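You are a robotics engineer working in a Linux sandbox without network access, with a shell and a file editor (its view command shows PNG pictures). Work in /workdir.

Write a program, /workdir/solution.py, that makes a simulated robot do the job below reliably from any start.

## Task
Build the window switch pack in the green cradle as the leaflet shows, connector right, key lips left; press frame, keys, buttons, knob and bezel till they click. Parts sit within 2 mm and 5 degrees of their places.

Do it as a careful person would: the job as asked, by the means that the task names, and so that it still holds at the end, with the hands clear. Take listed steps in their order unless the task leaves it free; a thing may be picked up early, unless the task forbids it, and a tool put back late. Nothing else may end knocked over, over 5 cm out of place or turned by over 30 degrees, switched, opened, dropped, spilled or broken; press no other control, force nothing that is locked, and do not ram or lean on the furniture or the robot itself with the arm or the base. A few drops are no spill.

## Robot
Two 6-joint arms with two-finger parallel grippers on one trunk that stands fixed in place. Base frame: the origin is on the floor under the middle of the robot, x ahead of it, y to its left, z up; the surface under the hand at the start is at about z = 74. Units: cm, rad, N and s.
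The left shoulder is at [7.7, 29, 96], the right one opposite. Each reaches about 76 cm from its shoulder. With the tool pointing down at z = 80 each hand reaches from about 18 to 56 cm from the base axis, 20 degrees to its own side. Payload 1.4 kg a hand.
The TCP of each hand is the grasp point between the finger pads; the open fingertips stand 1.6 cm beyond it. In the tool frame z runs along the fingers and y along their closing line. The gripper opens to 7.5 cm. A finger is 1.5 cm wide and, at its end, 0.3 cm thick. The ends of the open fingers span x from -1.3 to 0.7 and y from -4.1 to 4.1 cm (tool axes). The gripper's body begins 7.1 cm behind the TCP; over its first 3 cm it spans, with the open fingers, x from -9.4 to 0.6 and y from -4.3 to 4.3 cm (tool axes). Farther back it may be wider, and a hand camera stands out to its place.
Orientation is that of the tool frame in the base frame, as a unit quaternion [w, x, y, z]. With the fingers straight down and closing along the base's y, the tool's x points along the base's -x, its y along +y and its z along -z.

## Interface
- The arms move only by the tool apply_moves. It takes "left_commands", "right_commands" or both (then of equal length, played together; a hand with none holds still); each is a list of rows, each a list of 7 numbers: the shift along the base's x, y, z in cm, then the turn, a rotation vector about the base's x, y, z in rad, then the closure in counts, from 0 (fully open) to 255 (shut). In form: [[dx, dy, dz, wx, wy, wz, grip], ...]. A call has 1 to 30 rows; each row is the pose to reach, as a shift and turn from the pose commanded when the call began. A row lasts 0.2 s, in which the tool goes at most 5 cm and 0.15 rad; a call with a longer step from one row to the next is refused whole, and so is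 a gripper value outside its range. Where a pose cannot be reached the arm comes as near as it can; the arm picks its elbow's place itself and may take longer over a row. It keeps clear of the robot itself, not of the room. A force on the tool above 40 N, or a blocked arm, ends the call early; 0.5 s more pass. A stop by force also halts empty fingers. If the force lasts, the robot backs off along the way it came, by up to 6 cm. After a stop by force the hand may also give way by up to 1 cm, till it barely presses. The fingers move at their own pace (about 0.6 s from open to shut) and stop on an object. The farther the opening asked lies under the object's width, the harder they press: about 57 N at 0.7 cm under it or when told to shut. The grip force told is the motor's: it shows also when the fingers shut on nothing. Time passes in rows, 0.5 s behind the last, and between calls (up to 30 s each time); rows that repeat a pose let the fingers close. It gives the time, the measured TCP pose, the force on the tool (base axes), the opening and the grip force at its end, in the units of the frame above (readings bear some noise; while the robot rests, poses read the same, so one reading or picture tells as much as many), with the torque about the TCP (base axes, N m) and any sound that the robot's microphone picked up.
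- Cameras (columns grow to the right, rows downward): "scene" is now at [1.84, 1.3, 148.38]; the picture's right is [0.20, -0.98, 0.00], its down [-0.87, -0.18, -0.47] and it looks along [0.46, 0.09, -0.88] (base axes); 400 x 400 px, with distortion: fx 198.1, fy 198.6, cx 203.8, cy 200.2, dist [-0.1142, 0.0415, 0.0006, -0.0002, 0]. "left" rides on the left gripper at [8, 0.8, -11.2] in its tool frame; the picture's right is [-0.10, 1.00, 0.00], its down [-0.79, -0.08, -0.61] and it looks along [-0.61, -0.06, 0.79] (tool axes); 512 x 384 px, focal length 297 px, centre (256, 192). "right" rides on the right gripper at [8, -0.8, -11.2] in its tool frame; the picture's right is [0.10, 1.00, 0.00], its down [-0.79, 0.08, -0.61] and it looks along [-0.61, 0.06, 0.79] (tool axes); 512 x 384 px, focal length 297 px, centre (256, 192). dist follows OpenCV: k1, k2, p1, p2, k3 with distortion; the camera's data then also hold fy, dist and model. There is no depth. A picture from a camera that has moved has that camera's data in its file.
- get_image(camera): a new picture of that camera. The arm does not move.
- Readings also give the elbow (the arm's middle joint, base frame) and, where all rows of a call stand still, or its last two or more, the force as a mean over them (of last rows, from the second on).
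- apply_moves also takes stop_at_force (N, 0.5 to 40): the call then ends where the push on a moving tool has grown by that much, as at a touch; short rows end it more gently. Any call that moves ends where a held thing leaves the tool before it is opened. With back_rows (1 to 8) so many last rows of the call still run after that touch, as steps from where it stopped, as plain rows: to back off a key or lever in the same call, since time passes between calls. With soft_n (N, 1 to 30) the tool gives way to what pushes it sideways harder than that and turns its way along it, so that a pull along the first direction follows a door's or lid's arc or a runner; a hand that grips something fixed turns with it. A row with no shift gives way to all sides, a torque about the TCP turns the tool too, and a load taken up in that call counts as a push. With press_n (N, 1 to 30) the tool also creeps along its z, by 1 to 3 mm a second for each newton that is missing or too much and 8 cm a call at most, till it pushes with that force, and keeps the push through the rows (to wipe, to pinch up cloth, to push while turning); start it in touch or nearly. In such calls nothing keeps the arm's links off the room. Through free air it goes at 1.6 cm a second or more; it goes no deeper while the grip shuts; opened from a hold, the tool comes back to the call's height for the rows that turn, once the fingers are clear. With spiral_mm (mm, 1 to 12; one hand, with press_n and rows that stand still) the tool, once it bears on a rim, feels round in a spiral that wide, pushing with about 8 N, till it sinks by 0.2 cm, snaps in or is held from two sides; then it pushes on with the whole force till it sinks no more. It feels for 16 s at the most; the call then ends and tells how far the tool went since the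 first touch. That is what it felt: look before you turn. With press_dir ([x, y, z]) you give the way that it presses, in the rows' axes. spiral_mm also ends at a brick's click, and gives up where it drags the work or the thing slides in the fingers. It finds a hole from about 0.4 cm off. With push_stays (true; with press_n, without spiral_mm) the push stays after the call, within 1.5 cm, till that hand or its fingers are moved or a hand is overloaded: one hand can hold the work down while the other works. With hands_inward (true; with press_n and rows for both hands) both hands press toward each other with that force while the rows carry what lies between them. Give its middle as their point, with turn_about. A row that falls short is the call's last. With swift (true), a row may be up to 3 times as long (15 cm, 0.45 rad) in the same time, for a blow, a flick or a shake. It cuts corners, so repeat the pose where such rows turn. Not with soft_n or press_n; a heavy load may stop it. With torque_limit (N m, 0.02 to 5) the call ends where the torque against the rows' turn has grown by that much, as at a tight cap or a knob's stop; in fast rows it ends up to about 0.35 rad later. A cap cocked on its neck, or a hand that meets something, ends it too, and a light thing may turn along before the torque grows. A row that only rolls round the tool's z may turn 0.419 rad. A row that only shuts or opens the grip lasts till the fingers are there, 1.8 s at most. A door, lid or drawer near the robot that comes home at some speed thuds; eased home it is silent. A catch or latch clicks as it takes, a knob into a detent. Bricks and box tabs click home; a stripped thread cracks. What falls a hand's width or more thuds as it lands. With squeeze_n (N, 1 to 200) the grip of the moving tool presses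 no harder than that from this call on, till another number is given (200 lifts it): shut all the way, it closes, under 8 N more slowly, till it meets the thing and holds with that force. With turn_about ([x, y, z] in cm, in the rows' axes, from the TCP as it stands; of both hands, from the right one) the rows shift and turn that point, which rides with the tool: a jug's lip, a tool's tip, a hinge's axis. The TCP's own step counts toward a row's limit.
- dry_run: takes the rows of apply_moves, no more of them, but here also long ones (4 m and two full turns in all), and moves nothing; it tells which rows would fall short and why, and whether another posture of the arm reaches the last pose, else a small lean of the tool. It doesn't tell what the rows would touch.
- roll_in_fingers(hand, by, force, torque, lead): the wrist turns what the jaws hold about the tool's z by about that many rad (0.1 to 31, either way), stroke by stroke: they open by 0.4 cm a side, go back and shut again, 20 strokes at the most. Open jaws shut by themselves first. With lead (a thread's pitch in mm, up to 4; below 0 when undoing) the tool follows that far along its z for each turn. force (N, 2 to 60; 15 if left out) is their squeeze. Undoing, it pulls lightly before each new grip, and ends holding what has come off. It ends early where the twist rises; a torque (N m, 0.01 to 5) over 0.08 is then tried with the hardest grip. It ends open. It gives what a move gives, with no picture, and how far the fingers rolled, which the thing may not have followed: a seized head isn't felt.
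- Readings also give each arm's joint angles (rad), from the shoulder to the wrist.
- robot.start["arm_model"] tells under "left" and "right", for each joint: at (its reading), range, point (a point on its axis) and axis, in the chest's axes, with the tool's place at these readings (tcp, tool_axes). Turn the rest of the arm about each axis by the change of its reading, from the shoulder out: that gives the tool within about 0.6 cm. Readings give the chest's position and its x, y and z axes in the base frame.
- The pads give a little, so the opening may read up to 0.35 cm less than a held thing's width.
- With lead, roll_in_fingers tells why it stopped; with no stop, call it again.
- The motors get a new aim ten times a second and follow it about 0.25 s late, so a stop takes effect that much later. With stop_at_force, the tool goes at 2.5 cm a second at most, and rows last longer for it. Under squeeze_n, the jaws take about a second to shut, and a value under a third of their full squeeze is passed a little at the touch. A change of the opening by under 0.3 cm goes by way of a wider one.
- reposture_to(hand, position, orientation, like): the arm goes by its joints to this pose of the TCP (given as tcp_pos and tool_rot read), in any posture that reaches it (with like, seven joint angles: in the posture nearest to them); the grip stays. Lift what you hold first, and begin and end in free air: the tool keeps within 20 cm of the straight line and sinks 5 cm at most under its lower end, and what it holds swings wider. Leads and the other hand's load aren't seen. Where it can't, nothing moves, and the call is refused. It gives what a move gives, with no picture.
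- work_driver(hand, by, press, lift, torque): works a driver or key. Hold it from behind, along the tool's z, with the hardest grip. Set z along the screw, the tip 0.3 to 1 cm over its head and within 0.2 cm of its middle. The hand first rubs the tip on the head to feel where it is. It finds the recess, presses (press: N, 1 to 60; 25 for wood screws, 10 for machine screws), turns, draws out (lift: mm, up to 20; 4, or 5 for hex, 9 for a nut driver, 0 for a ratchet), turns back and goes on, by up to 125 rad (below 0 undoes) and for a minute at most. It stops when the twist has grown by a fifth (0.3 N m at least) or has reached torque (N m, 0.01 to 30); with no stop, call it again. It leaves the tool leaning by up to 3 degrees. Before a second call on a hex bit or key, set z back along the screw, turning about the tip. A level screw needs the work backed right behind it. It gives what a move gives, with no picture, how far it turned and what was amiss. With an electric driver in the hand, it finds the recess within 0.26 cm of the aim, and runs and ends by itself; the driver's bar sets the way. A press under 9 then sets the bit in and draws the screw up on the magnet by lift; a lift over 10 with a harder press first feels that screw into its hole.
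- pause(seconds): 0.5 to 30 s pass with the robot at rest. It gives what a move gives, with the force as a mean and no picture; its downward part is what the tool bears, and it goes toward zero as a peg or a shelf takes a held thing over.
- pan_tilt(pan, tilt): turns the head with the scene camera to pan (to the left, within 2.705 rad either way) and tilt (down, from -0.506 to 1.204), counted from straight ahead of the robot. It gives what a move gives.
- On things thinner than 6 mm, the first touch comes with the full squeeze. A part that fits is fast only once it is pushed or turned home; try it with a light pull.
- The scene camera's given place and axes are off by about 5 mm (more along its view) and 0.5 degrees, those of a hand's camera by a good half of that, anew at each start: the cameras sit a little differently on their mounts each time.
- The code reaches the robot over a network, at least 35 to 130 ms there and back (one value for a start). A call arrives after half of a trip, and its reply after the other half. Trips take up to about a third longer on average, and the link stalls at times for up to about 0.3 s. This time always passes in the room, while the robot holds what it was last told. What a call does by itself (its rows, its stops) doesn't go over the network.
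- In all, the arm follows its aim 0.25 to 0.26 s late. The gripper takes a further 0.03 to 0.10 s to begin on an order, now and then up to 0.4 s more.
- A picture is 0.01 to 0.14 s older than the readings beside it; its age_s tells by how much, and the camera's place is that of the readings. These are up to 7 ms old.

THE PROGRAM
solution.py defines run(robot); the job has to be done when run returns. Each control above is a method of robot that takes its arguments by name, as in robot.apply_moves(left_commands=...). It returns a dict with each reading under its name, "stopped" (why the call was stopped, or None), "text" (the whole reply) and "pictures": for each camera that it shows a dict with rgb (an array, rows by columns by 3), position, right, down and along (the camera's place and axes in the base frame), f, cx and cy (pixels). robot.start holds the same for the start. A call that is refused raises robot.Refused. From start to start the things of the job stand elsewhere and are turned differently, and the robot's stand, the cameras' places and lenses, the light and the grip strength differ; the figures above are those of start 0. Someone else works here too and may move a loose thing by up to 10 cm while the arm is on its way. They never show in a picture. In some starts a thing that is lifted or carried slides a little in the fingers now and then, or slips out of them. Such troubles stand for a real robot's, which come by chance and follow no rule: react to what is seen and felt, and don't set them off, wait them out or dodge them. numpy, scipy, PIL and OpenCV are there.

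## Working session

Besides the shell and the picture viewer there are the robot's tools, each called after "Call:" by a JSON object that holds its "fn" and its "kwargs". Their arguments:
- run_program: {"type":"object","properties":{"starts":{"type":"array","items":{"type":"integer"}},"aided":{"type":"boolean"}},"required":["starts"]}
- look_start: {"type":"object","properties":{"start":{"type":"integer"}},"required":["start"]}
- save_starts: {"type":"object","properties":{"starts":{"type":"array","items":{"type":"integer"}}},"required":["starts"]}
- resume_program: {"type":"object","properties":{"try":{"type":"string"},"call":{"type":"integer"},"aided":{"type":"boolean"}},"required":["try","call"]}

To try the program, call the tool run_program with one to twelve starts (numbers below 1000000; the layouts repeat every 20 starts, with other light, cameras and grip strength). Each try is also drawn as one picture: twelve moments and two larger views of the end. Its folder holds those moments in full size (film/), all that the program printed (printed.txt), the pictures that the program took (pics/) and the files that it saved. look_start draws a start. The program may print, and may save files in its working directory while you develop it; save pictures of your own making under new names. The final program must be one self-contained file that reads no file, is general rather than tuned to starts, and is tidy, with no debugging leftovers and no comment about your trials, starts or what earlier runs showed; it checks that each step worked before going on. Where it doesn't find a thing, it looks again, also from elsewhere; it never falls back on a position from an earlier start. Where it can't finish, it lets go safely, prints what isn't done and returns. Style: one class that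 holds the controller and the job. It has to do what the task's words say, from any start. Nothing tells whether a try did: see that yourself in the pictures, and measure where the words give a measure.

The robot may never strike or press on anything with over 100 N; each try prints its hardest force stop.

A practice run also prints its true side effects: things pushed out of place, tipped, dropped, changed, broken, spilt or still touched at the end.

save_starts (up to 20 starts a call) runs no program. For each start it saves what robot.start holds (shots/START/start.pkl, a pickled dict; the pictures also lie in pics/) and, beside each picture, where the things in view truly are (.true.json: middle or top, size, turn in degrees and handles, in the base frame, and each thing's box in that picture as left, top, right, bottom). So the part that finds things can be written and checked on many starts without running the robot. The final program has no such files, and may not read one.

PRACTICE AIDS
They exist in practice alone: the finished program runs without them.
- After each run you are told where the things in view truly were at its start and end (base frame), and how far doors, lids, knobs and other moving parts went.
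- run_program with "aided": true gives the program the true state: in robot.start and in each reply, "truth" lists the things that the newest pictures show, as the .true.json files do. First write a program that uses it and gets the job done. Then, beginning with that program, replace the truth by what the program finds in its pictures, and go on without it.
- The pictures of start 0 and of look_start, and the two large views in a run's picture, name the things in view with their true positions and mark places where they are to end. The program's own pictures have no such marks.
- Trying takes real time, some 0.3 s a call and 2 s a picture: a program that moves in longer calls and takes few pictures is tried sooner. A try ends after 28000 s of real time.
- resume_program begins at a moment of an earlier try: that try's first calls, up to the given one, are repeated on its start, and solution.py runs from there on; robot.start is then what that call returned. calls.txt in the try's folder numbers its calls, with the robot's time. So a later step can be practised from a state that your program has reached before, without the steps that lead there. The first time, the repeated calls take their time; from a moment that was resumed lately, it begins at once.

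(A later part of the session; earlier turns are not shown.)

```bash
cd /workdir/dev; cat src/f_move.py
```

```text
# --------------------------------------------------------------------------------------------------------- the job

OPEN = 7.5
NARROW = 0.6
CLEAR, CRUISE = TABLE + 5.5, TABLE + 8  # heights that are safe at rest and on the move
HOVER = 2.6  # over a grip, where the hand stops to look at the part
STAND_OFF = pose((0, 0, -7))  # behind a grip in the air
FAR = 66  # from a shoulder; beyond this few grips are within reach
REGRIP = 1.2  # the cost of putting a part down and taking it anew
HAND_SIGMA = np.array([0.06, 0.06, 0.06, 0.003, 0.003, 0.003])  # how far a calibrated hand strays from its readings


class Setback(Exception):
    """A step did not work out; the job looks again and tries anew."""


class SwitchPackBuilder:
    """Drives both arms by what the cameras show, and builds the pack."""

    def __init__(self, robot):
        self.robot = robot
        self.snaps = self.pops = self.setbacks = 0
        self.arms = []
        for name in ("left", "right"):
            links = arm_links(robot.start["arm_model"][name], np.round(robot.start["chest position"]))
            self.arms.append(Record(name=name, links=links, opening=OPEN, held=None, adrift=True, gains=None,
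                                    zero=np.zeros(6), stand_error=np.zeros(5), stand=np.eye(4), trim=np.eye(4),
                                    lead=np.zeros(6), drag=DRAG.copy(), moves=np.zeros((2, 6)), views=[]))
        self.note(robot.start)
        for arm in self.arms:
            camera = picture_view(robot.start["pictures"][arm.name]).local
            arm.mount = node(inverse(chain(arm.links, arm.joints)[0]) @ camera, sigma=[0.25, 0.25, 0.4] + [0.003] * 3)
            arm.aim, arm.folded = arm.joints, folded_pose(arm.links)
        self.bench = self.cradle = self.mat = self.doubt = self.clutter = self.promise = self.bare = None
        self.stray = None  # the kind of part that has given trouble, and so may lie anyhow
        self.room = [node(np.eye(4), shape=SHAPES["chest"])]
        self.things, self.built, self.sightings, self.failures = [], [], [], []
        self.random = np.random.default_rng(0)

    # ------------------------------------------------------------------------------------------------------ moving

    def other(self, arm):
        return self.arms[arm is self.arms[0]]

    def note(self, reply):
        """Takes in the readings and counts clicks. The joint angles are rounded, so they are trimmed to the position."""
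        self.reply = reply
        self.snaps += reply.get("heard", "").count("snap")
        self.pops += reply.get("heard", "").count("pop")
        for arm in self.arms:
            joints, tcp = np.array(reply[arm.name + "_joint angles"])[TURNING], np.array(reply[arm.name + "_tcp_pos"])
            lever = jacobian(arm.links, joints, tcp)[:3]
            miss = tcp - chain(arm.links, joints)[0][:3, 3]
            arm.joints = joints + lever.T @ np.linalg.solve(lever @ lever.T + 100 * np.eye(3), miss)
            arm.gap = reply[arm.name + "_finger_gap"]

    def tool(self, arm):
        """Where the hand truly is, as far as is known."""
        joints = arm.joints + arm.zero + FLEX * weight_torques(arm.links, arm.joints) - BACKLASH * arm.lead
        return arm.stand @ chain(arm.links, joints)[0] @ arm.trim

    def readings_for(self, arm, tool):
        joints = self.reach(arm, tool @ inverse(arm.trim))[0]
        return joints - FLEX * weight_torques(arm.links, joints)

    def reach(self, arm, tools):
        """Joint angles for true tool poses, how far they stay from their limits, and the elbow's bend."""
        joints, slack = solve_joints(arm.links, inverse(arm.stand) @ tools)
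        joints = joints - arm.zero
        limits = np.minimum(joints - arm.links.limits[:, 0], arm.links.limits[:, 1] - joints).min(-1)
        return joints, np.where(slack > -0.1, limits, -1), joints[..., 2] - arm.links.crook

    def friction(self, arm, joints):
        """How far each joint trails its aim."""
        return (FRICTION + 15 * np.abs(weight_torques(arm.links, joints))) / STIFFNESS

    def send(self, arm, aims):
        """Sends aims for the joints, one a row, with more rows between them where a step would be too long."""
        def steps(a, b):
            step = offset(chain(arm.links, a)[0], chain(arm.links, b)[0])
            stops = np.linspace(a, b, int(max(norm(step[:3]) / 4.9, norm(step[3:]) / 0.147, np.abs(b - a).max() / 0.2)) + 2)
            return [b] if len(stops) == 2 else [aim for pair in itertools.pairwise(stops) for aim in steps(*pair)]

        lowest = np.maximum(arm.links.limits[:, 0] + 0.01, np.where(np.arange(6) == 2, arm.links.crook + LEAST_BEND - 0.02, -9))
        aims = [arm.aim, *np.clip(aims, lowest, arm.links.limits[:, 1] - 0.01)]
        aims = [aim for pair in itertools.pairwise(aims) for aim in steps(*pair)]
        for batch in np.array_split(aims, (len(aims) + 29) // 30):
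            start, *goals = (chain(arm.links, aim)[0] for aim in [arm.aim, *batch])
            rows = [[*map(float, goal[:3, 3] - start[:3, 3]), *map(float, rotvec(goal[:3, :3] @ start[:3, :3].T)),
                     round(255 * (1 - arm.opening / OPEN))] for goal in goals]
            self.note(self.robot.apply_moves(**{arm.name + "_commands": rows}))
            arm.aim = batch[-1]
            if self.reply["stopped"] or any("out of reach" in key for key in self.reply):
                for halted in self.arms if self.reply["stopped"] else [arm]:
                    halted.aim, halted.adrift = halted.joints, True
                raise Setback(f"the {arm.name} arm stopped short: {self.reply['stopped'] or 'out of reach'}")

    def anchor(self, arm):
        """Rows count from the last aim; this sets that aim to a known pose."""
        joints, tool = arm.joints, chain(arm.links, arm.joints)[0]
        turn = rotvec(tool[:3, :3])
        quaternion = [np.cos(norm(turn) / 2), *unit(turn) * np.sin(norm(turn) / 2)]
        self.note(self.robot.reposture_to(hand=arm.name, position=tool[:3, 3].tolist(), orientation=[*map(float, quaternion)],
                                          like=self.reply[arm.name + "_joint angles"]))
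        arm.aim, arm.adrift = joints, False

    def follow(self, arm, tools, rest=1):
        """Leads the hand through true poses in free air. Each joint is aimed ahead by what its friction holds it back;
        what it still falls short by tunes the next moves.
        """
        aims, last, lead, run = [], arm.joints - BACKLASH * arm.lead, arm.lead, np.zeros(6)
        for tool in tools:
            joints = self.readings_for(arm, tool)
            lead = np.clip(lead + (joints - last) / 0.002, -1, 1)
            aims.append(joints + lead * (BACKLASH + self.friction(arm, joints) + np.where(lead > 0, *arm.drag)))
            last, run = joints, run * (run * (joints - last) > 0) + joints - last
        self.send(arm, aims + aims[-1:] * rest)
        telling = np.array([run > 0.02, run < -0.02]) & (not arm.adrift)
        arm.lead, arm.moves = lead, arm.moves + telling
        short = np.clip((last + BACKLASH * lead - arm.joints) * lead, -0.01, 0.01)
        arm.drag += telling * short / np.minimum(arm.moves + 2, 10)

    def glide(self, arm, target, step=0.45):
        """A slow straight move."""
        self.follow(arm, line_between(self.tool(arm), target, step))

    def margins(self, arm, tools):
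        """For each tool pose, what the arm has to spare (cm) toward the room, the other arm and its joints' limits."""
        return np.array([self.clearance(arm, tools) - 1.5, self.separation(arm, tools) - 3, 20 * self.reach(arm, tools)[1]])

    def best_route(self, arm, target):
        """The lowest and straightest route that is within reach and keeps clear of the room and of the other arm."""
        @functools.cache
        def route(level, side):
            aside = 10 * unit(np.cross((target - self.tool(arm))[:3, 3], (0, 0, 1)))
            return self.route(arm, target, CRUISE + (0, 5, 12)[level], (0 * aside, aside, -aside, np.array([0, 8, 0]))[side])

        def trouble(*choice):
            shortfall = (2, 1, 2) @ np.maximum(-self.margins(arm, route(*choice)), 0)
            return shortfall.max() + 0.05 * shortfall.sum()

        return route(*cheapest(np.add.outer((0, 0.2, 0.4), (0, 0.4, 0.4, 0.4)), trouble)[1])

    def is_clear(self, arm, target):
        """Whether the route to a pose keeps off the other arm, or at least comes no nearer to it."""
        separation = self.separation(arm, self.best_route(arm, target))
        return separation.min() > min(separation[0] - 0.5, 0.7)

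    def nudge(self, arm, steps):
        """Turns single joints by a few mrad with a short pulse, while friction holds the others."""
        way, friction = np.sign(steps), self.friction(arm, arm.joints)
        lead = np.where(way != 0, 0.8 * way, np.clip(arm.lead, -0.8, 0.8))
        steps = steps + BACKLASH * (lead - arm.lead)
        hold = arm.joints + lead * friction * (0.6, 0, 0, 0.25, 0.6, 0.6)
        pulse = arm.joints + way * (friction + (np.abs(steps) - (0.0008, 0, 0, 0.0027, 0.0005, 0.0003)) / 0.42)
        self.send(arm, [hold, np.where(way != 0, pulse, hold), hold + steps])
        arm.lead = lead

    def settle(self, arm, target, point, measure, tries=8):
        """Nudges the light joints until the hand is at the target; returns what is left, as a share of what is allowed.

        measure turns the shift of the point (tool frame) and the turn of the hand into such shares.
        """
        scatter, light = np.array([1.5, 0, 0, 2.5, 1.7, 1.7]) / 1000, [0, 3, 4, 5]
        choices = [list(some) for count in range(1, 5) for some in itertools.combinations(light, count)]
        for left in range(tries, -1, -1):
            tool = self.tool(arm)
            miss = measure @ np.r_[moved(target, point) - moved(tool, point), rotvec(target[:3, :3] @ tool[:3, :3].T)]
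            if norm(miss) < 1 or not left:
                break
            lever = measure @ jacobian(arm.links, arm.joints, moved(tool, point))
            best, steps = 0.95 * miss @ miss, np.zeros(6)
            for some in choices:
                part = lever[:, some]
                turns = np.clip(np.linalg.solve(part.T @ part + 600 * np.eye(len(some)), part.T @ miss), -0.018, 0.018)
                cost = norm(miss - part @ turns) ** 2 + 0.15 * ((part * scatter[some]) ** 2).sum() + 600 * turns @ turns
                if cost < best:
                    best, steps = cost, np.eye(6)[:, some] @ turns
            if not steps.any():
                break
            self.nudge(arm, steps)
        return norm(miss)

    def as_read(self, arm, tools):
        """The poses that the robot would read for true ones. It keeps clear of itself by these."""
        return tool_poses(arm.links, self.reach(arm, tools)[0])

    def clearance(self, arm, tools, opening=None):
        """How far the arm stays from the room, from its own shoulder and from the folded other arm, for each tool pose."""
        (centres, radii), (read, _) = (self.outline(arm, poses, opening) for poses in (tools, self.as_read(arm, tools)))
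        distances = np.minimum(distance_to(self.room, centres), distance_to(self.room[:1], read) + 0.3)
        camera = carried(tools, arm.mount.local[None, :3, 3])
        room = np.minimum((distances - radii).min(-1), norm(centres[..., -4:, :] - camera).min(-1) - 9.5)
        near = norm(tools[..., :2, 3] - self.other(arm).folded[:2, 3]) < 30
        room[near] = np.minimum(room[near], self.separation(arm, tools[near], self.other(arm).folded))
        return room

    def separation(self, arm, tools, other_tool=None, with_load=True):
        """How much farther than needed the arm stays from the other one, for each tool pose."""
        def between(own, others):
            (centres, radii), (other_centres, other_radii) = self.outline(arm, own), self.outline(other, others, None, with_load)
            distances = cdist(centres.reshape(-1, 3), other_centres) - 1.25 * other_radii
            return (distances.min(1).reshape(centres.shape[:-1]) - 1.25 * radii).min(-1)

        other = self.other(arm)
        other_tool = self.tool(other) if other_tool is None else other_tool
        return np.minimum(between(tools, other_tool) - 1, between(self.as_read(arm, tools), self.as_read(other, other_tool)) - 2)

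    def outline(self, arm, tools, opening=None, with_load=True):
        """Centres and radii of spheres that cover the arm, from what it holds to the upper arm."""
        centres, radii = arm_spheres(arm.links, tools, solve_joints(arm.links, tools)[0])
        half = (opening or max(arm.opening, arm.gap)) / 2
        tips = np.array([(*corner, 0.3) for corner in self.load_corners(arm) if with_load]
                        + [(x, side * half, z, radius) for side in BOTH for x, z, radius in FINGER_SPHERES])
        return np.concatenate([carried(tools, tips[:, :3]), centres], -2), np.r_[tips[:, 3], radii]

    def load_corners(self, arm):
        """The corners of the held part, if any, in the tool frame."""
        return moved(arm.held.local, box_corners(arm.held.shape)) if arm.held else np.zeros((0, 3))

    def route(self, arm, target, height=CRUISE, bow=np.zeros(3)):
        """Poses from where the hand is: up to the height, across in a bow that swerves so, and down to the target."""
        points = np.vstack([finger_points(max(arm.opening, arm.gap)), self.load_corners(arm)])

        def lifted(tool):
            return raised(tool, max(0, height - moved(tool, points)[:, 2].min()))

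        start = self.tool(arm)
        first, last = lifted(start), lifted(target)
        way = last[:3, 3] - first[:3, 3]
        ends = solve_joints(arm.links, np.array([first, last]))[0]
        turns = [chain(arm.links, ends[0] + (ends[1] - ends[0]) * part)[0] for part in np.linspace(0, 1, 6)]
        length = max(norm([way + 3 * bow, way - 3 * bow]).max() / 4.2, sum(norm(offset(a, b)[3:]) for a, b in zip(turns, turns[1:])) / 0.125)
        across = []
        for part in eased(length):
            swung = chain(arm.links, ends[0] + (ends[1] - ends[0]) * part)[0]
            straight = lifted(pose(first[:3, 3] + way * part + bow * np.sin(np.pi * part), swung[:3, :3]))
            across.append(straight if solve_joints(arm.links, straight)[1] > 0.05 or bow.any() else lifted(swung))
        up = list(line_between(start, first, 2.5)) if first[2, 3] > start[2, 3] + 0.3 else []
        down = list(line_between(last, target, 1.5)) if last[2, 3] > target[2, 3] else []
        return np.array(up + across + down)

    def back_away(self, arm):
        """Brings a hand that has been stopped into free air: up, and then away from what is near."""
        if self.tool(arm)[2, 3] < CRUISE:
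            with contextlib.suppress(Setback):
                self.lift_off(arm, CRUISE + 1 - self.tool(arm)[2, 3])
        tools = np.array([pose(shift) @ self.tool(arm) for shift in itertools.product((0, 4, -4), (0, 4, -4), (0, 4))])
        self.glide(arm, tools[np.minimum(self.margins(arm, tools), 1).sum(0).argmax()], 1.5)

    def travel(self, arm, target, insist=False):
        """Takes the hand to a pose through free air; the other arm makes way if need be."""
        other = self.other(arm)
        if not insist and self.separation(arm, np.array([*self.route(arm, target), raised(target, -2.5)])).min() < 3:
            with contextlib.suppress(Setback):
                self.withdraw(other)
                if self.separation(arm, self.best_route(arm, target)).min() < 2:
                    self.travel(other, folded_pose(other.links, rise=13), insist=True)
        if arm.adrift:
            self.back_away(arm)
            with contextlib.suppress(*[self.robot.Refused] * insist):
                self.anchor(arm)
        self.follow(arm, self.best_route(arm, target), 2)

    def withdraw(self, arm):
        """Folds the arm back in front of its shoulder; the other arm goes first if it is in the way."""
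        other = self.other(arm)
        if norm(arm.folded[:3, 3] - self.tool(arm)[:3, 3]) > 3:
            if not self.is_clear(arm, arm.folded) and self.is_clear(other, other.folded):
                self.travel(other, other.folded, insist=True)
            self.travel(arm, arm.folded, insist=True)

    def vantages(self, arm, point, distance, pixel, count=5000):
        """Tool poses within reach from which the hand's camera shows a point at about that distance and pixel.

        With them come the directions from the point to the camera, and a cost for straying and for a long way.
        """
        radial = point - arm.links.base
        turns = tool_turn(np.arctan2(radial[1], radial[0]) + self.random.normal(0, 1, count), self.random.uniform(-0.4, 1.4, count))
        stray = self.random.normal(0, 1, (count, 3))
        sights = unit(np.c_[pixel + stray[:, :2] * (30, 22) - (256, 192), np.full(count, 297)]) * distance * np.exp(0.18 * stray[:, 2:])
        tools = np.tile(np.eye(4), (count, 1, 1))
        tools[:, :3, :3], tools[:, :3, 3] = turns, point - np.einsum("nij,nj->ni", turns, moved(arm.mount.local, sights))
        joints, slack, bend = self.reach(arm, tools)
        lowest = np.minimum(tools[:, 2, 3] - 2, (carried(tools, HAND_SPHERES[:, :3])[..., 2] - HAND_SPHERES[:, 3]).min(1))
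        good = np.flatnonzero((slack > 0.1) & (bend > 0.45) & (lowest > CLEAR))
        good = good[self.clearance(arm, tools[good]) > 2.5]
        cost = stray ** 2 @ (0.08, 0.08, 0.25) + 0.4 * np.abs(joints - arm.joints).max(1) + 0.3 * np.abs(joints[:, 5])
        return tools[good], unit(carried(tools[good], arm.mount.local[None, :3, 3])[:, 0] - point), cost[good]
```

```bash
cd /workdir/dev; cat src/i_job.py
```

```text
    # ---------------------------------------------------------------------------------------------------- handling

    def set_fingers(self, arm, opening):
        """Opens or shuts the fingers while friction holds the arm where it is."""
        arm.opening = opening
        self.send(arm, [arm.joints + 0.3 * arm.lead * self.friction(arm, arm.joints)] * 5)

    def aiming(self, arm, target, point, side, turn, lean):
        """The way a point of the hand goes per cm of height when the shoulder alone lifts it, and a measure for settle
        that tells how far from the target the hand would come down that way.
        """
        way = jacobian(arm.links, self.readings_for(arm, target), moved(target, point))[:3, 1]
        measure = np.diag([1 / side, 1 / side, 0, 1 / lean, 1 / lean, 1 / turn])
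        measure[:2, 2] = -way[:2] / way[2] / side
        return way / way[2], measure

    def sink(self, arm, point, height, tries=1):
        """Lowers a point of the hand to a height by the shoulder alone, which leaves the other joints where they are."""
        for _ in range(tries):
            place, shoulder = moved(self.tool(arm), point), np.eye(6)[1]
            depth = place[2] - height
            if depth < 0.1:
                break
            arm.lead[1] = 1
            start = arm.joints + arm.lead * self.friction(arm, arm.joints) * (0.5, 1, 0, 0.25, 0.5, 0.5)
            turn = -depth / jacobian(arm.links, arm.joints, place)[2, 1]
            self.send(arm, [start + shoulder * (0.85 * arm.drag[0] + turn * part) for part in [*eased(depth / 0.15), 1]])

    def press(self, arm, target, point, force, draw=(0, 0, 0)):
        """Moves straight to the target, bears down with a point of the hand, draws it along if asked to, and eases off.

        All joints give way evenly. Returns where the point has stayed, as seen from its target.
        """
        path = [(tool, 0) for tool in line_between(self.tool(arm), target, 0.2)]
        path += [(target, load) for load in np.linspace(0, force, 2 + int(force / 3))[1:]]
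        path += [(tool, force) for tool in line_between(target, pose(draw) @ target, 0.4)[1:]]
        aims, last = [], arm.joints
        for tool, load in path:
            joints = self.readings_for(arm, tool)
            lever = jacobian(arm.links, joints, moved(tool, point))[2]
            arm.lead, last = np.clip(arm.lead + (joints - last) / 0.002, -1, 1), joints
            aims.append(joints + arm.lead * self.friction(arm, joints) * (0.5, 1, 1, 1, 0.5, 0.5) - lever * load / STIFFNESS)
        with contextlib.suppress(Setback):
            self.send(arm, aims)
        self.send(arm, [(arm.aim + arm.joints) / 2, arm.joints])
        return moved(self.tool(arm), point) - moved(target, point)

    def lift_off(self, arm, height):
        self.glide(arm, raised(self.tool(arm), height), 0.7)

    def inspect(self, plan):
        """Brings the open hand over a part and looks at it from there; tells whether it lies as the plan assumes.

        Glare may spoil that look, so less is asked of a part that has been found anew where it was doubted.
        """
        arm, thing, planned = plan.arm, plan.thing, world(plan.thing)
        target = planned @ plan.grip
        arm.opening, _ = self.finger_room(target, plan.width, self.besides(thing))
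        self.travel(arm, raised(target, HOVER))
        thing.sigma = np.maximum(thing.sigma, leeway(thing.local, 0.3, 0.05, *ROCKING * has_tumbled(thing)))
        view, = self.look([arm], [thing])
        from_above = unit(world(view)[:3, 3] - middle_of(thing))[2] > 0.45
        if thing.kind in LONG:
            if thing.share > 0.5:
                self.turn_right_way(view, thing)
        elif thing.kind == self.stray and from_above and thing.share > (0.5 if "button" in thing.kind else 0.2):
            self.tell_faces(view, thing)
        found_anew = any(norm((tool - target)[:3, 3]) < 1.5 for _, tool in self.failures)
        present = thing.share > (0.15 if found_anew else 0.5)
        if not present:
            self.failures.append((arm, target))
            self.forget(thing, view)
        self.take_stock(view, thing)
        change = offset(planned, world(thing))
        return present and norm(change[:3]) < 1.2 and norm(change[3:]) < 0.3 and self.reach(arm, world(thing) @ plan.grip)[1] > 0

    def pick(self, plan):
        """Takes the part that the hand is over, and lifts it."""
        arm, thing = plan.arm, plan.thing
        target = world(thing) @ plan.grip
        self.failures.append((arm, target))
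        opening, room = self.finger_room(target, plan.width, self.besides(thing))
        top = moved(world(thing), box_corners(thing.shape))[:, 2].max()
        above = np.clip(top + 0.3 - moved(target, finger_points(0))[:, 2].min(), 0.6, 1.4)
        levels = moved(plan.grip, finger_points(0))[:, 2]
        lies_flat = thing.kind in LONG and min(abs(levels.min()), abs(levels.max() - thing.shape.high[2])) < 0.03
        way, measure = self.aiming(arm, target, FINGERTIP, np.clip(0.4 * room, 0.07, 0.2), 0.04, 0.012 if lies_flat else 0.05)
        arm.opening = opening
        level = moved(target, FINGERTIP)[2] - 0.2 * lies_flat
        for _ in range(2):
            for hover in (raised(target, above), pose(0.15 * way) @ target):
                self.glide(arm, hover)
                self.settle(arm, hover, FINGERTIP, measure, 3)
            self.sink(arm, FINGERTIP, level, 3)
            if moved(self.tool(arm), FINGERTIP)[2] > level - 0.45:
                break
        while_open = self.tool(arm)
        self.set_fingers(arm, 0)
        if not self.grips(arm, plan.width):
            self.set_fingers(arm, opening)
            self.lift_off(arm, 3)
            raise Setback(f"the fingers have not caught the {thing.kind}")
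        thing.source, thing.snaps = world(thing), self.snaps
        self.take_hold(arm, plan, while_open)
        self.check_hold(arm, [arm])
        thing.gripped = thing.local
        self.lift_off(arm, 1.5)
        beneath = self.room[0].shape.high[0] + 1 - moved(self.tool(arm) @ thing.local, box_corners(thing.shape))[:, 0].min()
        if beneath > 0:
            self.glide(arm, pose((beneath, 0, 0)) @ self.tool(arm))
        if not self.grips(arm, plan.width):
            raise Setback(f"the {thing.kind} has slipped")
        self.failures.pop()

    def grips(self, arm, width):
        return abs(arm.gap + 0.1 - width) < 0.35

    def take_hold(self, arm, plan, while_open):
        """Hangs the part on the hand, squared and centred by the fingers. The hand may have given way as they shut."""
        thing, jump = plan.thing, offset(while_open, self.tool(arm))
        found = inverse(while_open @ pose(jump[:3] / 2, jump[3:] / 2)) @ world(thing) @ plan.grip
        shift = moved(found, FINGERTIP) * (1, 0, 1)
        thing.local = thing.prior = pose(shift, rotvec(found[:3, :3]) * (0, 1, 0)) @ pose(-FINGERTIP) @ inverse(plan.grip)
        squeezed = np.abs(thing.local[1, :3]) > 0.9
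        thing.play = np.r_[np.where(squeezed, 0.03, 0.15 + norm(jump[:3]) / 2), np.where(squeezed, 0.04, 0.015)]
        thing.parent, thing.lit, thing.width, arm.held = arm.hand, thing.kind in LONG, plan.width, thing

    def check_hold(self, arm, arms, focus=(), looseness=1.0):
        """Measures how the part sits in the fingers."""
        thing = arm.held
        thing.sigma = thing.play * looseness
        if self.grips(arm, thing.width):
            self.look(arms, [thing, *focus])
        if not self.grips(arm, thing.width) or thing.share < 0.3 and thing.count > 10:
            raise Setback(f"the {thing.kind} has slipped")

    def has_slid(self, arm):
        """Whether the hand's camera shows the part elsewhere than when it was gripped."""
        thing = arm.held
        then, now = (moved(place, thing.shape.middle) for place in (thing.gripped, thing.local))
        aside = norm(np.cross(now - then, unit(then - arm.mount.local[:3, 3])))
        return aside > 0.15 or norm(offset(thing.gripped, thing.local)[3:]) > 0.12

    def let_go(self, arm):
        """Opens the fingers as far as there is room, and lifts the hand."""
        thing, arm.held = arm.held, None
        self.set_free(thing, self.tool(arm) @ thing.local)
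        self.set_fingers(arm, self.finger_room(self.tool(arm), thing.width, self.besides(thing))[0])
        self.lift_off(arm, 3)

    def set_free(self, thing, place):
        """Notes that a part lies on the bench again."""
        thing.parent, thing.local, thing.lit, thing.play = self.bench, inverse(self.bench.local) @ place, True, 0
        self.things = self.besides(thing) + [thing]

    def put_down(self, arm, rest):
        """Puts the held part down for a new grip."""
        thing = arm.held
        target = rest @ inverse(thing.local)
        self.travel(arm, raised(target, 2))
        thing.sigma = thing.play
        self.look([arm], [thing])
        corners = self.load_corners(arm)
        level = moved(rest, box_corners(thing.shape))[:, 2].min() + max(0, TABLE - moved(target, finger_points(0))[:, 2].min())
        self.glide(arm, raised(target, level + 0.1 - moved(target, corners)[:, 2].min()), 0.3)
        self.sink(arm, corners[moved(self.tool(arm), corners)[:, 2].argmin()], level - 0.15)
        self.let_go(arm)
        thing.local = inverse(self.bench.local) @ settled(thing.kind, pose((*world(thing)[:2, 3], rest[2, 3]), rest[:3, :3]))
        thing.shape, thing.sigma = SHAPES[thing.kind], leeway(thing.local, 0.3, 0.08)
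        self.take_stock(*self.look([arm], [thing]))

    def set_aside(self, arm):
        """Puts the held part down where there is room, or else back where it came from."""
        thing = arm.held
        rests, doubts = self.rests_for(thing)
        rests = np.array([thing.source, *rests])
        tools = rests @ inverse(thing.local)
        costs = np.minimum(self.posture_costs(arm, tools), self.posture_costs(arm, raised(tools, 1)) + 3)
        costs += 0.03 * norm((tools - self.tool(arm))[:, :3, 3]) + np.r_[3, doubts]
        costs += 2 * np.maximum(TABLE - carried(tools, finger_points(0))[..., 2].min(1), 0)
        cost, index = cheapest(costs, lambda n: self.crowding_cost(tools[n], thing.width, self.besides(thing)))
        if np.isinf(cost):
            return self.put_down(arm, raised(world(thing), TABLE - moved(self.tool(arm), self.load_corners(arm))[:, 2].min()))
        self.put_down(arm, rests[index])

    def hand_over(self, giver):
        """Passes a flat part that has fallen over to the other hand, which takes it from its top. Returns that arm."""
        self.withdraw(self.other(giver))
        self.other(giver).opening = OPEN
        plan = self.plan_meeting(giver)
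        taker, thing = plan.arm, plan.thing
        self.travel(giver, plan.place @ inverse(thing.local))
        self.travel(taker, plan.place @ plan.grip @ STAND_OFF, insist=True)
        self.glide(taker, plan.place @ plan.grip @ pose((0, 0, -3.5)), 1)
        thing.sigma = np.repeat([0.6, 0.05], 3)
        self.look([taker], [thing])
        self.glide(taker, world(thing) @ plan.grip)
        with contextlib.suppress(Setback):
            self.set_fingers(taker, 0)
        if self.grips(taker, plan.width):
            giver.held = None
            self.take_hold(taker, plan, self.tool(taker))
            thing.play = 2 * thing.play
        empty = giver if taker.held else taker
        self.set_fingers(empty, OPEN)
        self.glide(empty, self.tool(empty) @ STAND_OFF, 1)
        self.withdraw(empty)
        if not taker.held:
            raise Setback(f"the other hand has not caught the {thing.kind}")
        return taker

    def way_home(self, thing):
        """The level way from a thing to the nearer shoulder."""
        return min(((arm.links.base - world(thing)[:3, 3]) * (1, 1, 0) for arm in self.arms), key=norm)

    def is_remote(self, thing):
        return norm(self.way_home(thing)) > FAR or distance_to(self.room[1:], middle_of(thing)) < 5

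    def draw_nearer(self, thing):
        """Slides a part that lies too far away for a grip over the mat, with a fingertip behind it.

        The bezel may also be drawn by a window, but only lengthwise, as it would tip over otherwise.
        """
        if thing.kind not in LONG:
            self.stray = thing.kind
        place, outward = world(thing), -unit(self.way_home(thing))
        middle, edges = middle_of(thing), moved(place, thing.shape.mids)
        in_line = edges[np.abs(np.cross(edges - middle, outward)[:, 2]) < 0.5]
        far_side = middle + outward * ((in_line - middle) @ outward).max()
        hooks = [(far_side + outward * beyond, outward, 0.3) for beyond in (1, 0.6, 0.3)]
        if thing.kind == "bezel":
            lengthwise = place[:3, 0] * np.sign(place[:3, 0] @ outward)
            hooks.append((middle - KEY_COLUMN * lengthwise, lengthwise, 0.2))

        def room(draw):
            return min(1.5, distance_to(self.besides(thing), edges + np.linspace(0.1, 1, 10)[:, None, None] * draw).min())

        for spot, way, swerve in hooks:
            draws = [rotation((0, 0, turn)) @ way * -length
                     for length in np.linspace(max(norm(self.way_home(thing)) - FAR, 0) + 5, 4, 3) for turn in (0, swerve, -swerve)]
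            if self.tap(np.array([*spot[:2], edges[:, 2].max()]), 3, max(draws, key=room)):
                return
        raise Setback(f"the {thing.kind} is out of reach")

    def fetch(self, step):
        """Gets a part for the step into a hand, held so that it can be built in. Returns that arm."""
        def candidates():
            loose = [thing for thing in self.things if self.is_loose(thing) and thing.kind == step.kind]
            return [thing for thing in loose if self.over_cradle(thing)] or loose

        for _ in range(8):
            if self.setbacks and candidates():
                self.search(lambda: step.kind not in self.missing(), 4)
            if not self.search(candidates):
                raise Setback(f"no {step.kind} is to be seen")
            plan = min((self.plan(thing, step) for thing in candidates()), key=lambda plan: plan.cost)
            if plan.cost > 9 and self.is_remote(plan.thing):
                self.forget(plan.thing)
                self.draw_nearer(plan.thing)
            elif np.isinf(plan.cost):
                self.forget(plan.thing)
                raise Setback(f"the {step.kind} is out of reach")
            elif self.inspect(plan):
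                self.pick(plan)
                if plan.overturned:
                    self.set_aside(self.hand_over(plan.arm))
                elif plan.rest is None:
                    return plan.arm
                else:
                    self.put_down(plan.arm, plan.rest)
        raise Setback(f"no good grip on the {step.kind}")

    # ---------------------------------------------------------------------------------------------------- building

    def watch(self, worker, point):
        """Brings the other hand's camera to where it sees a point under the worker's hand from the side."""
        arm, tool = self.other(worker), self.tool(worker)
        tools, sights, cost = self.vantages(arm, point, 20, (256, 105), 15000)
        here = self.tool(arm)
        eye = here @ arm.mount.local
        pixel, depth = project(Record(focal=297, centre=np.array([256, 192])), point, eye)
        if depth > 0 and (np.abs(pixel - (256, 100)) < (190, 55)).all():
            tools, sights = np.concatenate([tools, [here]]), np.vstack([sights, unit(eye[:3, 3] - point)])
            cost = np.r_[cost, 8 * np.log(norm(eye[:3, 3] - point) / 20) ** 2 - 0.3]
        centres, radii = self.outline(worker, raised(tool, -1.5))
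        along = np.clip(sights @ (centres - point).T, 0, 25)
        blocked = (radii - norm(point + sights[:, None] * along[..., None] - centres))[:, radii > 1.7].max(1)
        room = np.min([self.separation(arm, tools, raised(tool, rise)) for rise in (-2.5, 3)], axis=0)
        own_sight = unit(moved(tool, worker.mount.local[:3, 3]) - point)
        cost = (cost + np.maximum(2 - room, 0) ** 2 + np.maximum(blocked + 1, 0) + 3 * (sights @ own_sight) ** 4
                + 8 * np.maximum(0.5 - sights[:, 2], 0))
        for vantage in tools[np.argsort(cost)[:15]]:
            if np.array_equal(vantage, here) and arm.opening == NARROW:
                return
            if self.is_clear(arm, vantage):
                arm.opening = NARROW
                return self.travel(arm, vantage, insist=True)

    def seated_tool(self, arm, step, height=0.0):
        """The hand's pose in which the held part is so high over its place."""
        return raised(self.seat(step), height) @ inverse(arm.held.local)

    def align(self, arm, step, scatter):
        """Brings the held part just over its place by what both cameras show, and lowers it until it should be caught.

        After a miss, scatter (cm) makes it aim a little differently.
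        """
        thing, guides = arm.held, [self.cradle, self.base_of(step)]
        aside = pose((*self.random.normal(0, scatter, 2), 0))
        self.watch(arm, self.seat(step)[:3, 3] + (0, 0, step.entry))
        self.check_hold(arm, self.arms, guides)
        if self.has_slid(arm) and self.setbacks < 3 or self.reach(arm, self.seated_tool(arm, step))[1] < 0:
            raise Setback(f"the {thing.kind} has slid in the fingers")
        thing.prior = thing.local
        way, measure = self.aiming(arm, self.seated_tool(arm, step, step.entry), thing.local[:3, 3], 0.05,
                                   *((0.009, 0.03) if step.kind in LONG else (0.04, 0.07)))
        for round_number in range(6):
            hover, point = aside @ pose(0.35 * way) @ self.seated_tool(arm, step, step.entry), thing.local[:3, 3]
            miss = moved(hover, point) - moved(self.tool(arm), point)
            if self.is_fast(thing) or round_number and self.settle(arm, hover, point, measure, 0) < 1.1 + 0.15 * round_number:
                break
            if miss[2] > 0.3:
                self.lift_off(arm, miss[2] + 0.7)
            if norm(miss) > 0.5 or miss[2] > 0.3:
                self.glide(arm, hover, 0.3)
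            self.settle(arm, hover, point, measure, 4)
            self.check_hold(arm, self.arms, guides, 0.3)
        self.sink(arm, thing.local[:3, 3], self.seat(step)[2, 3] + step.entry - 0.2, 2)

    def insert(self, arm, step):
        """Sets the held part into its place, presses it till it clicks if it is to, and lets it go."""
        thing = arm.held
        thing.shape = SHAPES.get("lifted " + step.kind, thing.shape)
        for attempt in range(4):
            if not attempt or arm.adrift:
                self.travel(arm, self.seated_tool(arm, step, step.entry + 1.8))
            self.align(arm, step, 0.03 * attempt)
            for force in (1, 5, 10, 16):
                *aside, high = self.press(arm, self.seated_tool(arm, step), thing.local[:3, 3], force)
                entered = high < 0.65 * step.entry and np.hypot(*aside) < 0.55
                if self.is_fast(thing) if step.clicks else entered:
                    return self.let_go(arm)
                if force > 1 and not entered or arm.adrift:
                    break
            if entered:
                return self.let_go(arm)
            self.lift_off(arm, step.entry + 1.5 - min(high, step.entry))
        raise Setback(f"the {step.kind} does not go in")

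    def is_fast(self, thing):
        """Whether a click has been heard since the part was taken."""
        return self.snaps > thing.snaps

    def has_clicked(self, step):
        """Whether a click has been heard for each part that needs one, up to this step, and none has popped out since."""
        return self.snaps - self.pops >= sum(thing.step.clicks for thing in self.built) + step.clicks

    def tap(self, spot, force, draw=(0, 0, 0)):
        """Presses on a spot with the shut fingers, and tells whether it was within reach.

        To draw a far thing along, the hand may lie low and on its side.
        """
        pitches, rolls = (range(30, 70, 3), range(-60, 61, 15)) if any(draw) else (range(0, 46, 5), [0])
        yaws, pitches, rolls = np.radians(list(itertools.product(range(0, 360, 5), pitches, rolls))).T
        turns = tool_turn(yaws, pitches) @ [rotation((0, 0, roll)) for roll in rolls]
        tips = np.c_[-np.clip(turns[:, 2, :2] / 0.3, -1, 1) * (0.4, 0.2), np.full(len(turns), FINGER_END)]
        tools = np.array([pose(spot - turn @ tip, turn) for turn, tip in zip(turns, tips)])

        def crowding(_, k):
            way = np.linspace(0, 1, 7)[:, None, None] * draw - (0, 0, 1.2 * any(draw))
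            points, centres = moved(tools[k], finger_points(0)), moved(tools[k], HAND_SPHERES[:, :3])
            finger_room = distance_to(self.things, points[points[:, 2] > spot[2] + 0.5] + way).min()
            return 4 * max(0.5 - min(finger_room, (distance_to(self.things, centres + way) - HAND_SPHERES[:, 3]).min()), 0)

        flatness = 8 * any(draw) * (1 + turns[:, 2, 2])
        cost, (side, k) = cheapest(np.array([self.posture_costs(arm, tools) + flatness for arm in self.arms]), crowding)
        if np.isinf(cost):
            return False
        arm, hover = self.arms[side], raised(tools[k], 0.6)
        arm.opening = 0
        self.travel(arm, raised(hover, 1.6))
        self.look([arm])
        self.glide(arm, hover)
        self.settle(arm, hover, tips[k], np.diag([7, 7, 0, 10, 10, 10]), 3)
        self.press(arm, raised(tools[k], -0.1), tips[k], force, draw)
        self.glide(arm, raised(self.tool(arm), 0.3) @ pose((0, 0, -4 if any(draw) else -2.5)))
        return True

    def seat_error(self, thing, step):
        """Looks at a part that should be in its place; returns how far from it its corners are, or None if it is not seen."""
        seat, corners, was_lost = self.seat(step), box_corners(thing.shape), not among(thing, self.things)
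        self.set_free(thing, seat)
        thing.sigma = np.array([0.13, 0.13, 0.3, 0.05, 0.04, 0.03])
        views = self.look(self.arms, [thing, self.cradle])
        thing.local = raised(thing.local, max(0, seat[2, 3] - world(thing)[2, 3]))
        if thing.share > 0.5 and sum(explained(view, thing) for view in views) > 0:
            return moved(inverse(seat) @ world(thing), corners) - corners
        if was_lost:
            self.forget(thing)
        return None

    def secure(self, thing, step):
        """Presses a part that has left the hand at its place until it is home, and tells whether it is."""
        def is_home():
            return self.has_clicked(step) if step.clicks else error[:, 2].mean() < 0.2 and error[:, 2].max() < 0.35

        if step.clicks and self.has_clicked(step):
            return True
        for force, spot in [*itertools.product((10, 20) if step.clicks else (3,), PRESS_SPOTS[step.kind.split()[-1]]), (0, None)]:
            error = self.seat_error(thing, step)
            if error is None or norm(error[:, :2]).mean() > 0.3:
                return False
            if force and not is_home():
                self.tap(moved(world(thing), spot), force)
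            if is_home():
                return True
        for earlier in reversed(self.built):
            if self.pops and earlier.step.clicks and not self.has_clicked(step):
                self.tap(moved(world(earlier), PRESS_SPOTS[earlier.kind.split()[-1]][0]), 12)
        return is_home()

    def record(self, thing, step):
        """Makes a part that is home a piece of the pack, and drops what it covers from the map."""
        base, seat = self.base_of(step), self.seat(step)
        guides = any(later.base == step.kind for later in STEPS)
        thing.parent, thing.local, thing.step = base, inverse(world(base)) @ seat, step
        thing.sigma = np.array([0.03, 0.03, 0.01, 0.001, 0.001, 0.004]) if guides else None
        covered = [old for old in self.built if old.kind in ("board", "pad") and step.kind == "frame"
                   or old.kind == "pusher" and norm(old.step.seat[:2, 3] - step.seat[:2, 3]) < 0.1]
        self.things = [other for other in self.besides(thing) if not among(other, covered)] + [thing]
        self.built.append(thing)

    def recover(self):
        """Takes the arms apart and empties the hands after a setback."""
        self.note(self.robot.pause(seconds=0.5))
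        for arm in sorted(self.arms, key=lambda arm: arm.held is not None) * 2:
            if (arm.adrift or self.other(arm).adrift) and self.separation(arm, self.tool(arm)) < 3:
                with contextlib.suppress(Setback):
                    self.back_away(arm)
                    self.withdraw(arm)
        for arm in self.arms:
            self.hand_nodes(arm)
            if arm.held and self.is_fast(arm.held):
                self.let_go(arm)
            elif arm.held and arm.gap > min(0.3, arm.held.width - 0.3):
                thing = arm.held
                self.set_aside(arm)
                if self.setbacks > 1:
                    self.forget(thing)
            elif arm.held:
                self.forget(arm.held)
                arm.held = None

    def get_ready(self):
        for choice in (0, 0, 1, 0, 2):
            try:
                self.find_bench(choice)
                return self.calibrate_arms()
            except (Setback, self.robot.Refused) as setback:
                print(f"Looking again: {setback}.")
        raise Setback("the cradle was not found")

    def over_cradle(self, thing):
        return (np.abs(moved(inverse(self.bench.local), world(thing)[:3, 3])[:2]) < (8, 3.5)).all()

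    def build_in(self, step):
        """Does one step. A part that was lost over the cradle may have dropped into its place."""
        thing = None
        for self.setbacks in range(8):
            try:
                if self.setbacks:
                    self.stray = step.kind
                    self.recover()
                if thing and self.over_cradle(thing) and self.secure(thing, step):
                    return self.record(thing, step)
                thing = None
                arm = self.fetch(step)
                thing = arm.held
                self.insert(arm, step)
                if self.secure(thing, step):
                    return self.record(thing, step)
                thing = None
                raise Setback(f"the {step.kind} is not home")
            except (Setback, self.robot.Refused) as setback:
                print(f"Trying again: {setback}.")
        raise Setback(f"the {step.kind} could not be built in")

    def build(self):
        try:
            self.get_ready()
            for step in STEPS:
                self.build_in(step)
            print("The switch pack is built.")
        except (Setback, self.robot.Refused) as setback:
            print(f"Giving up: {setback}. Not done: {', '.join(step.kind for step in STEPS[len(self.built):])}.")
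            with contextlib.suppress(Setback, self.robot.Refused):
                self.recover()
        for arm in self.arms:
            with contextlib.suppress(Setback, self.robot.Refused):
                self.withdraw(arm)
```

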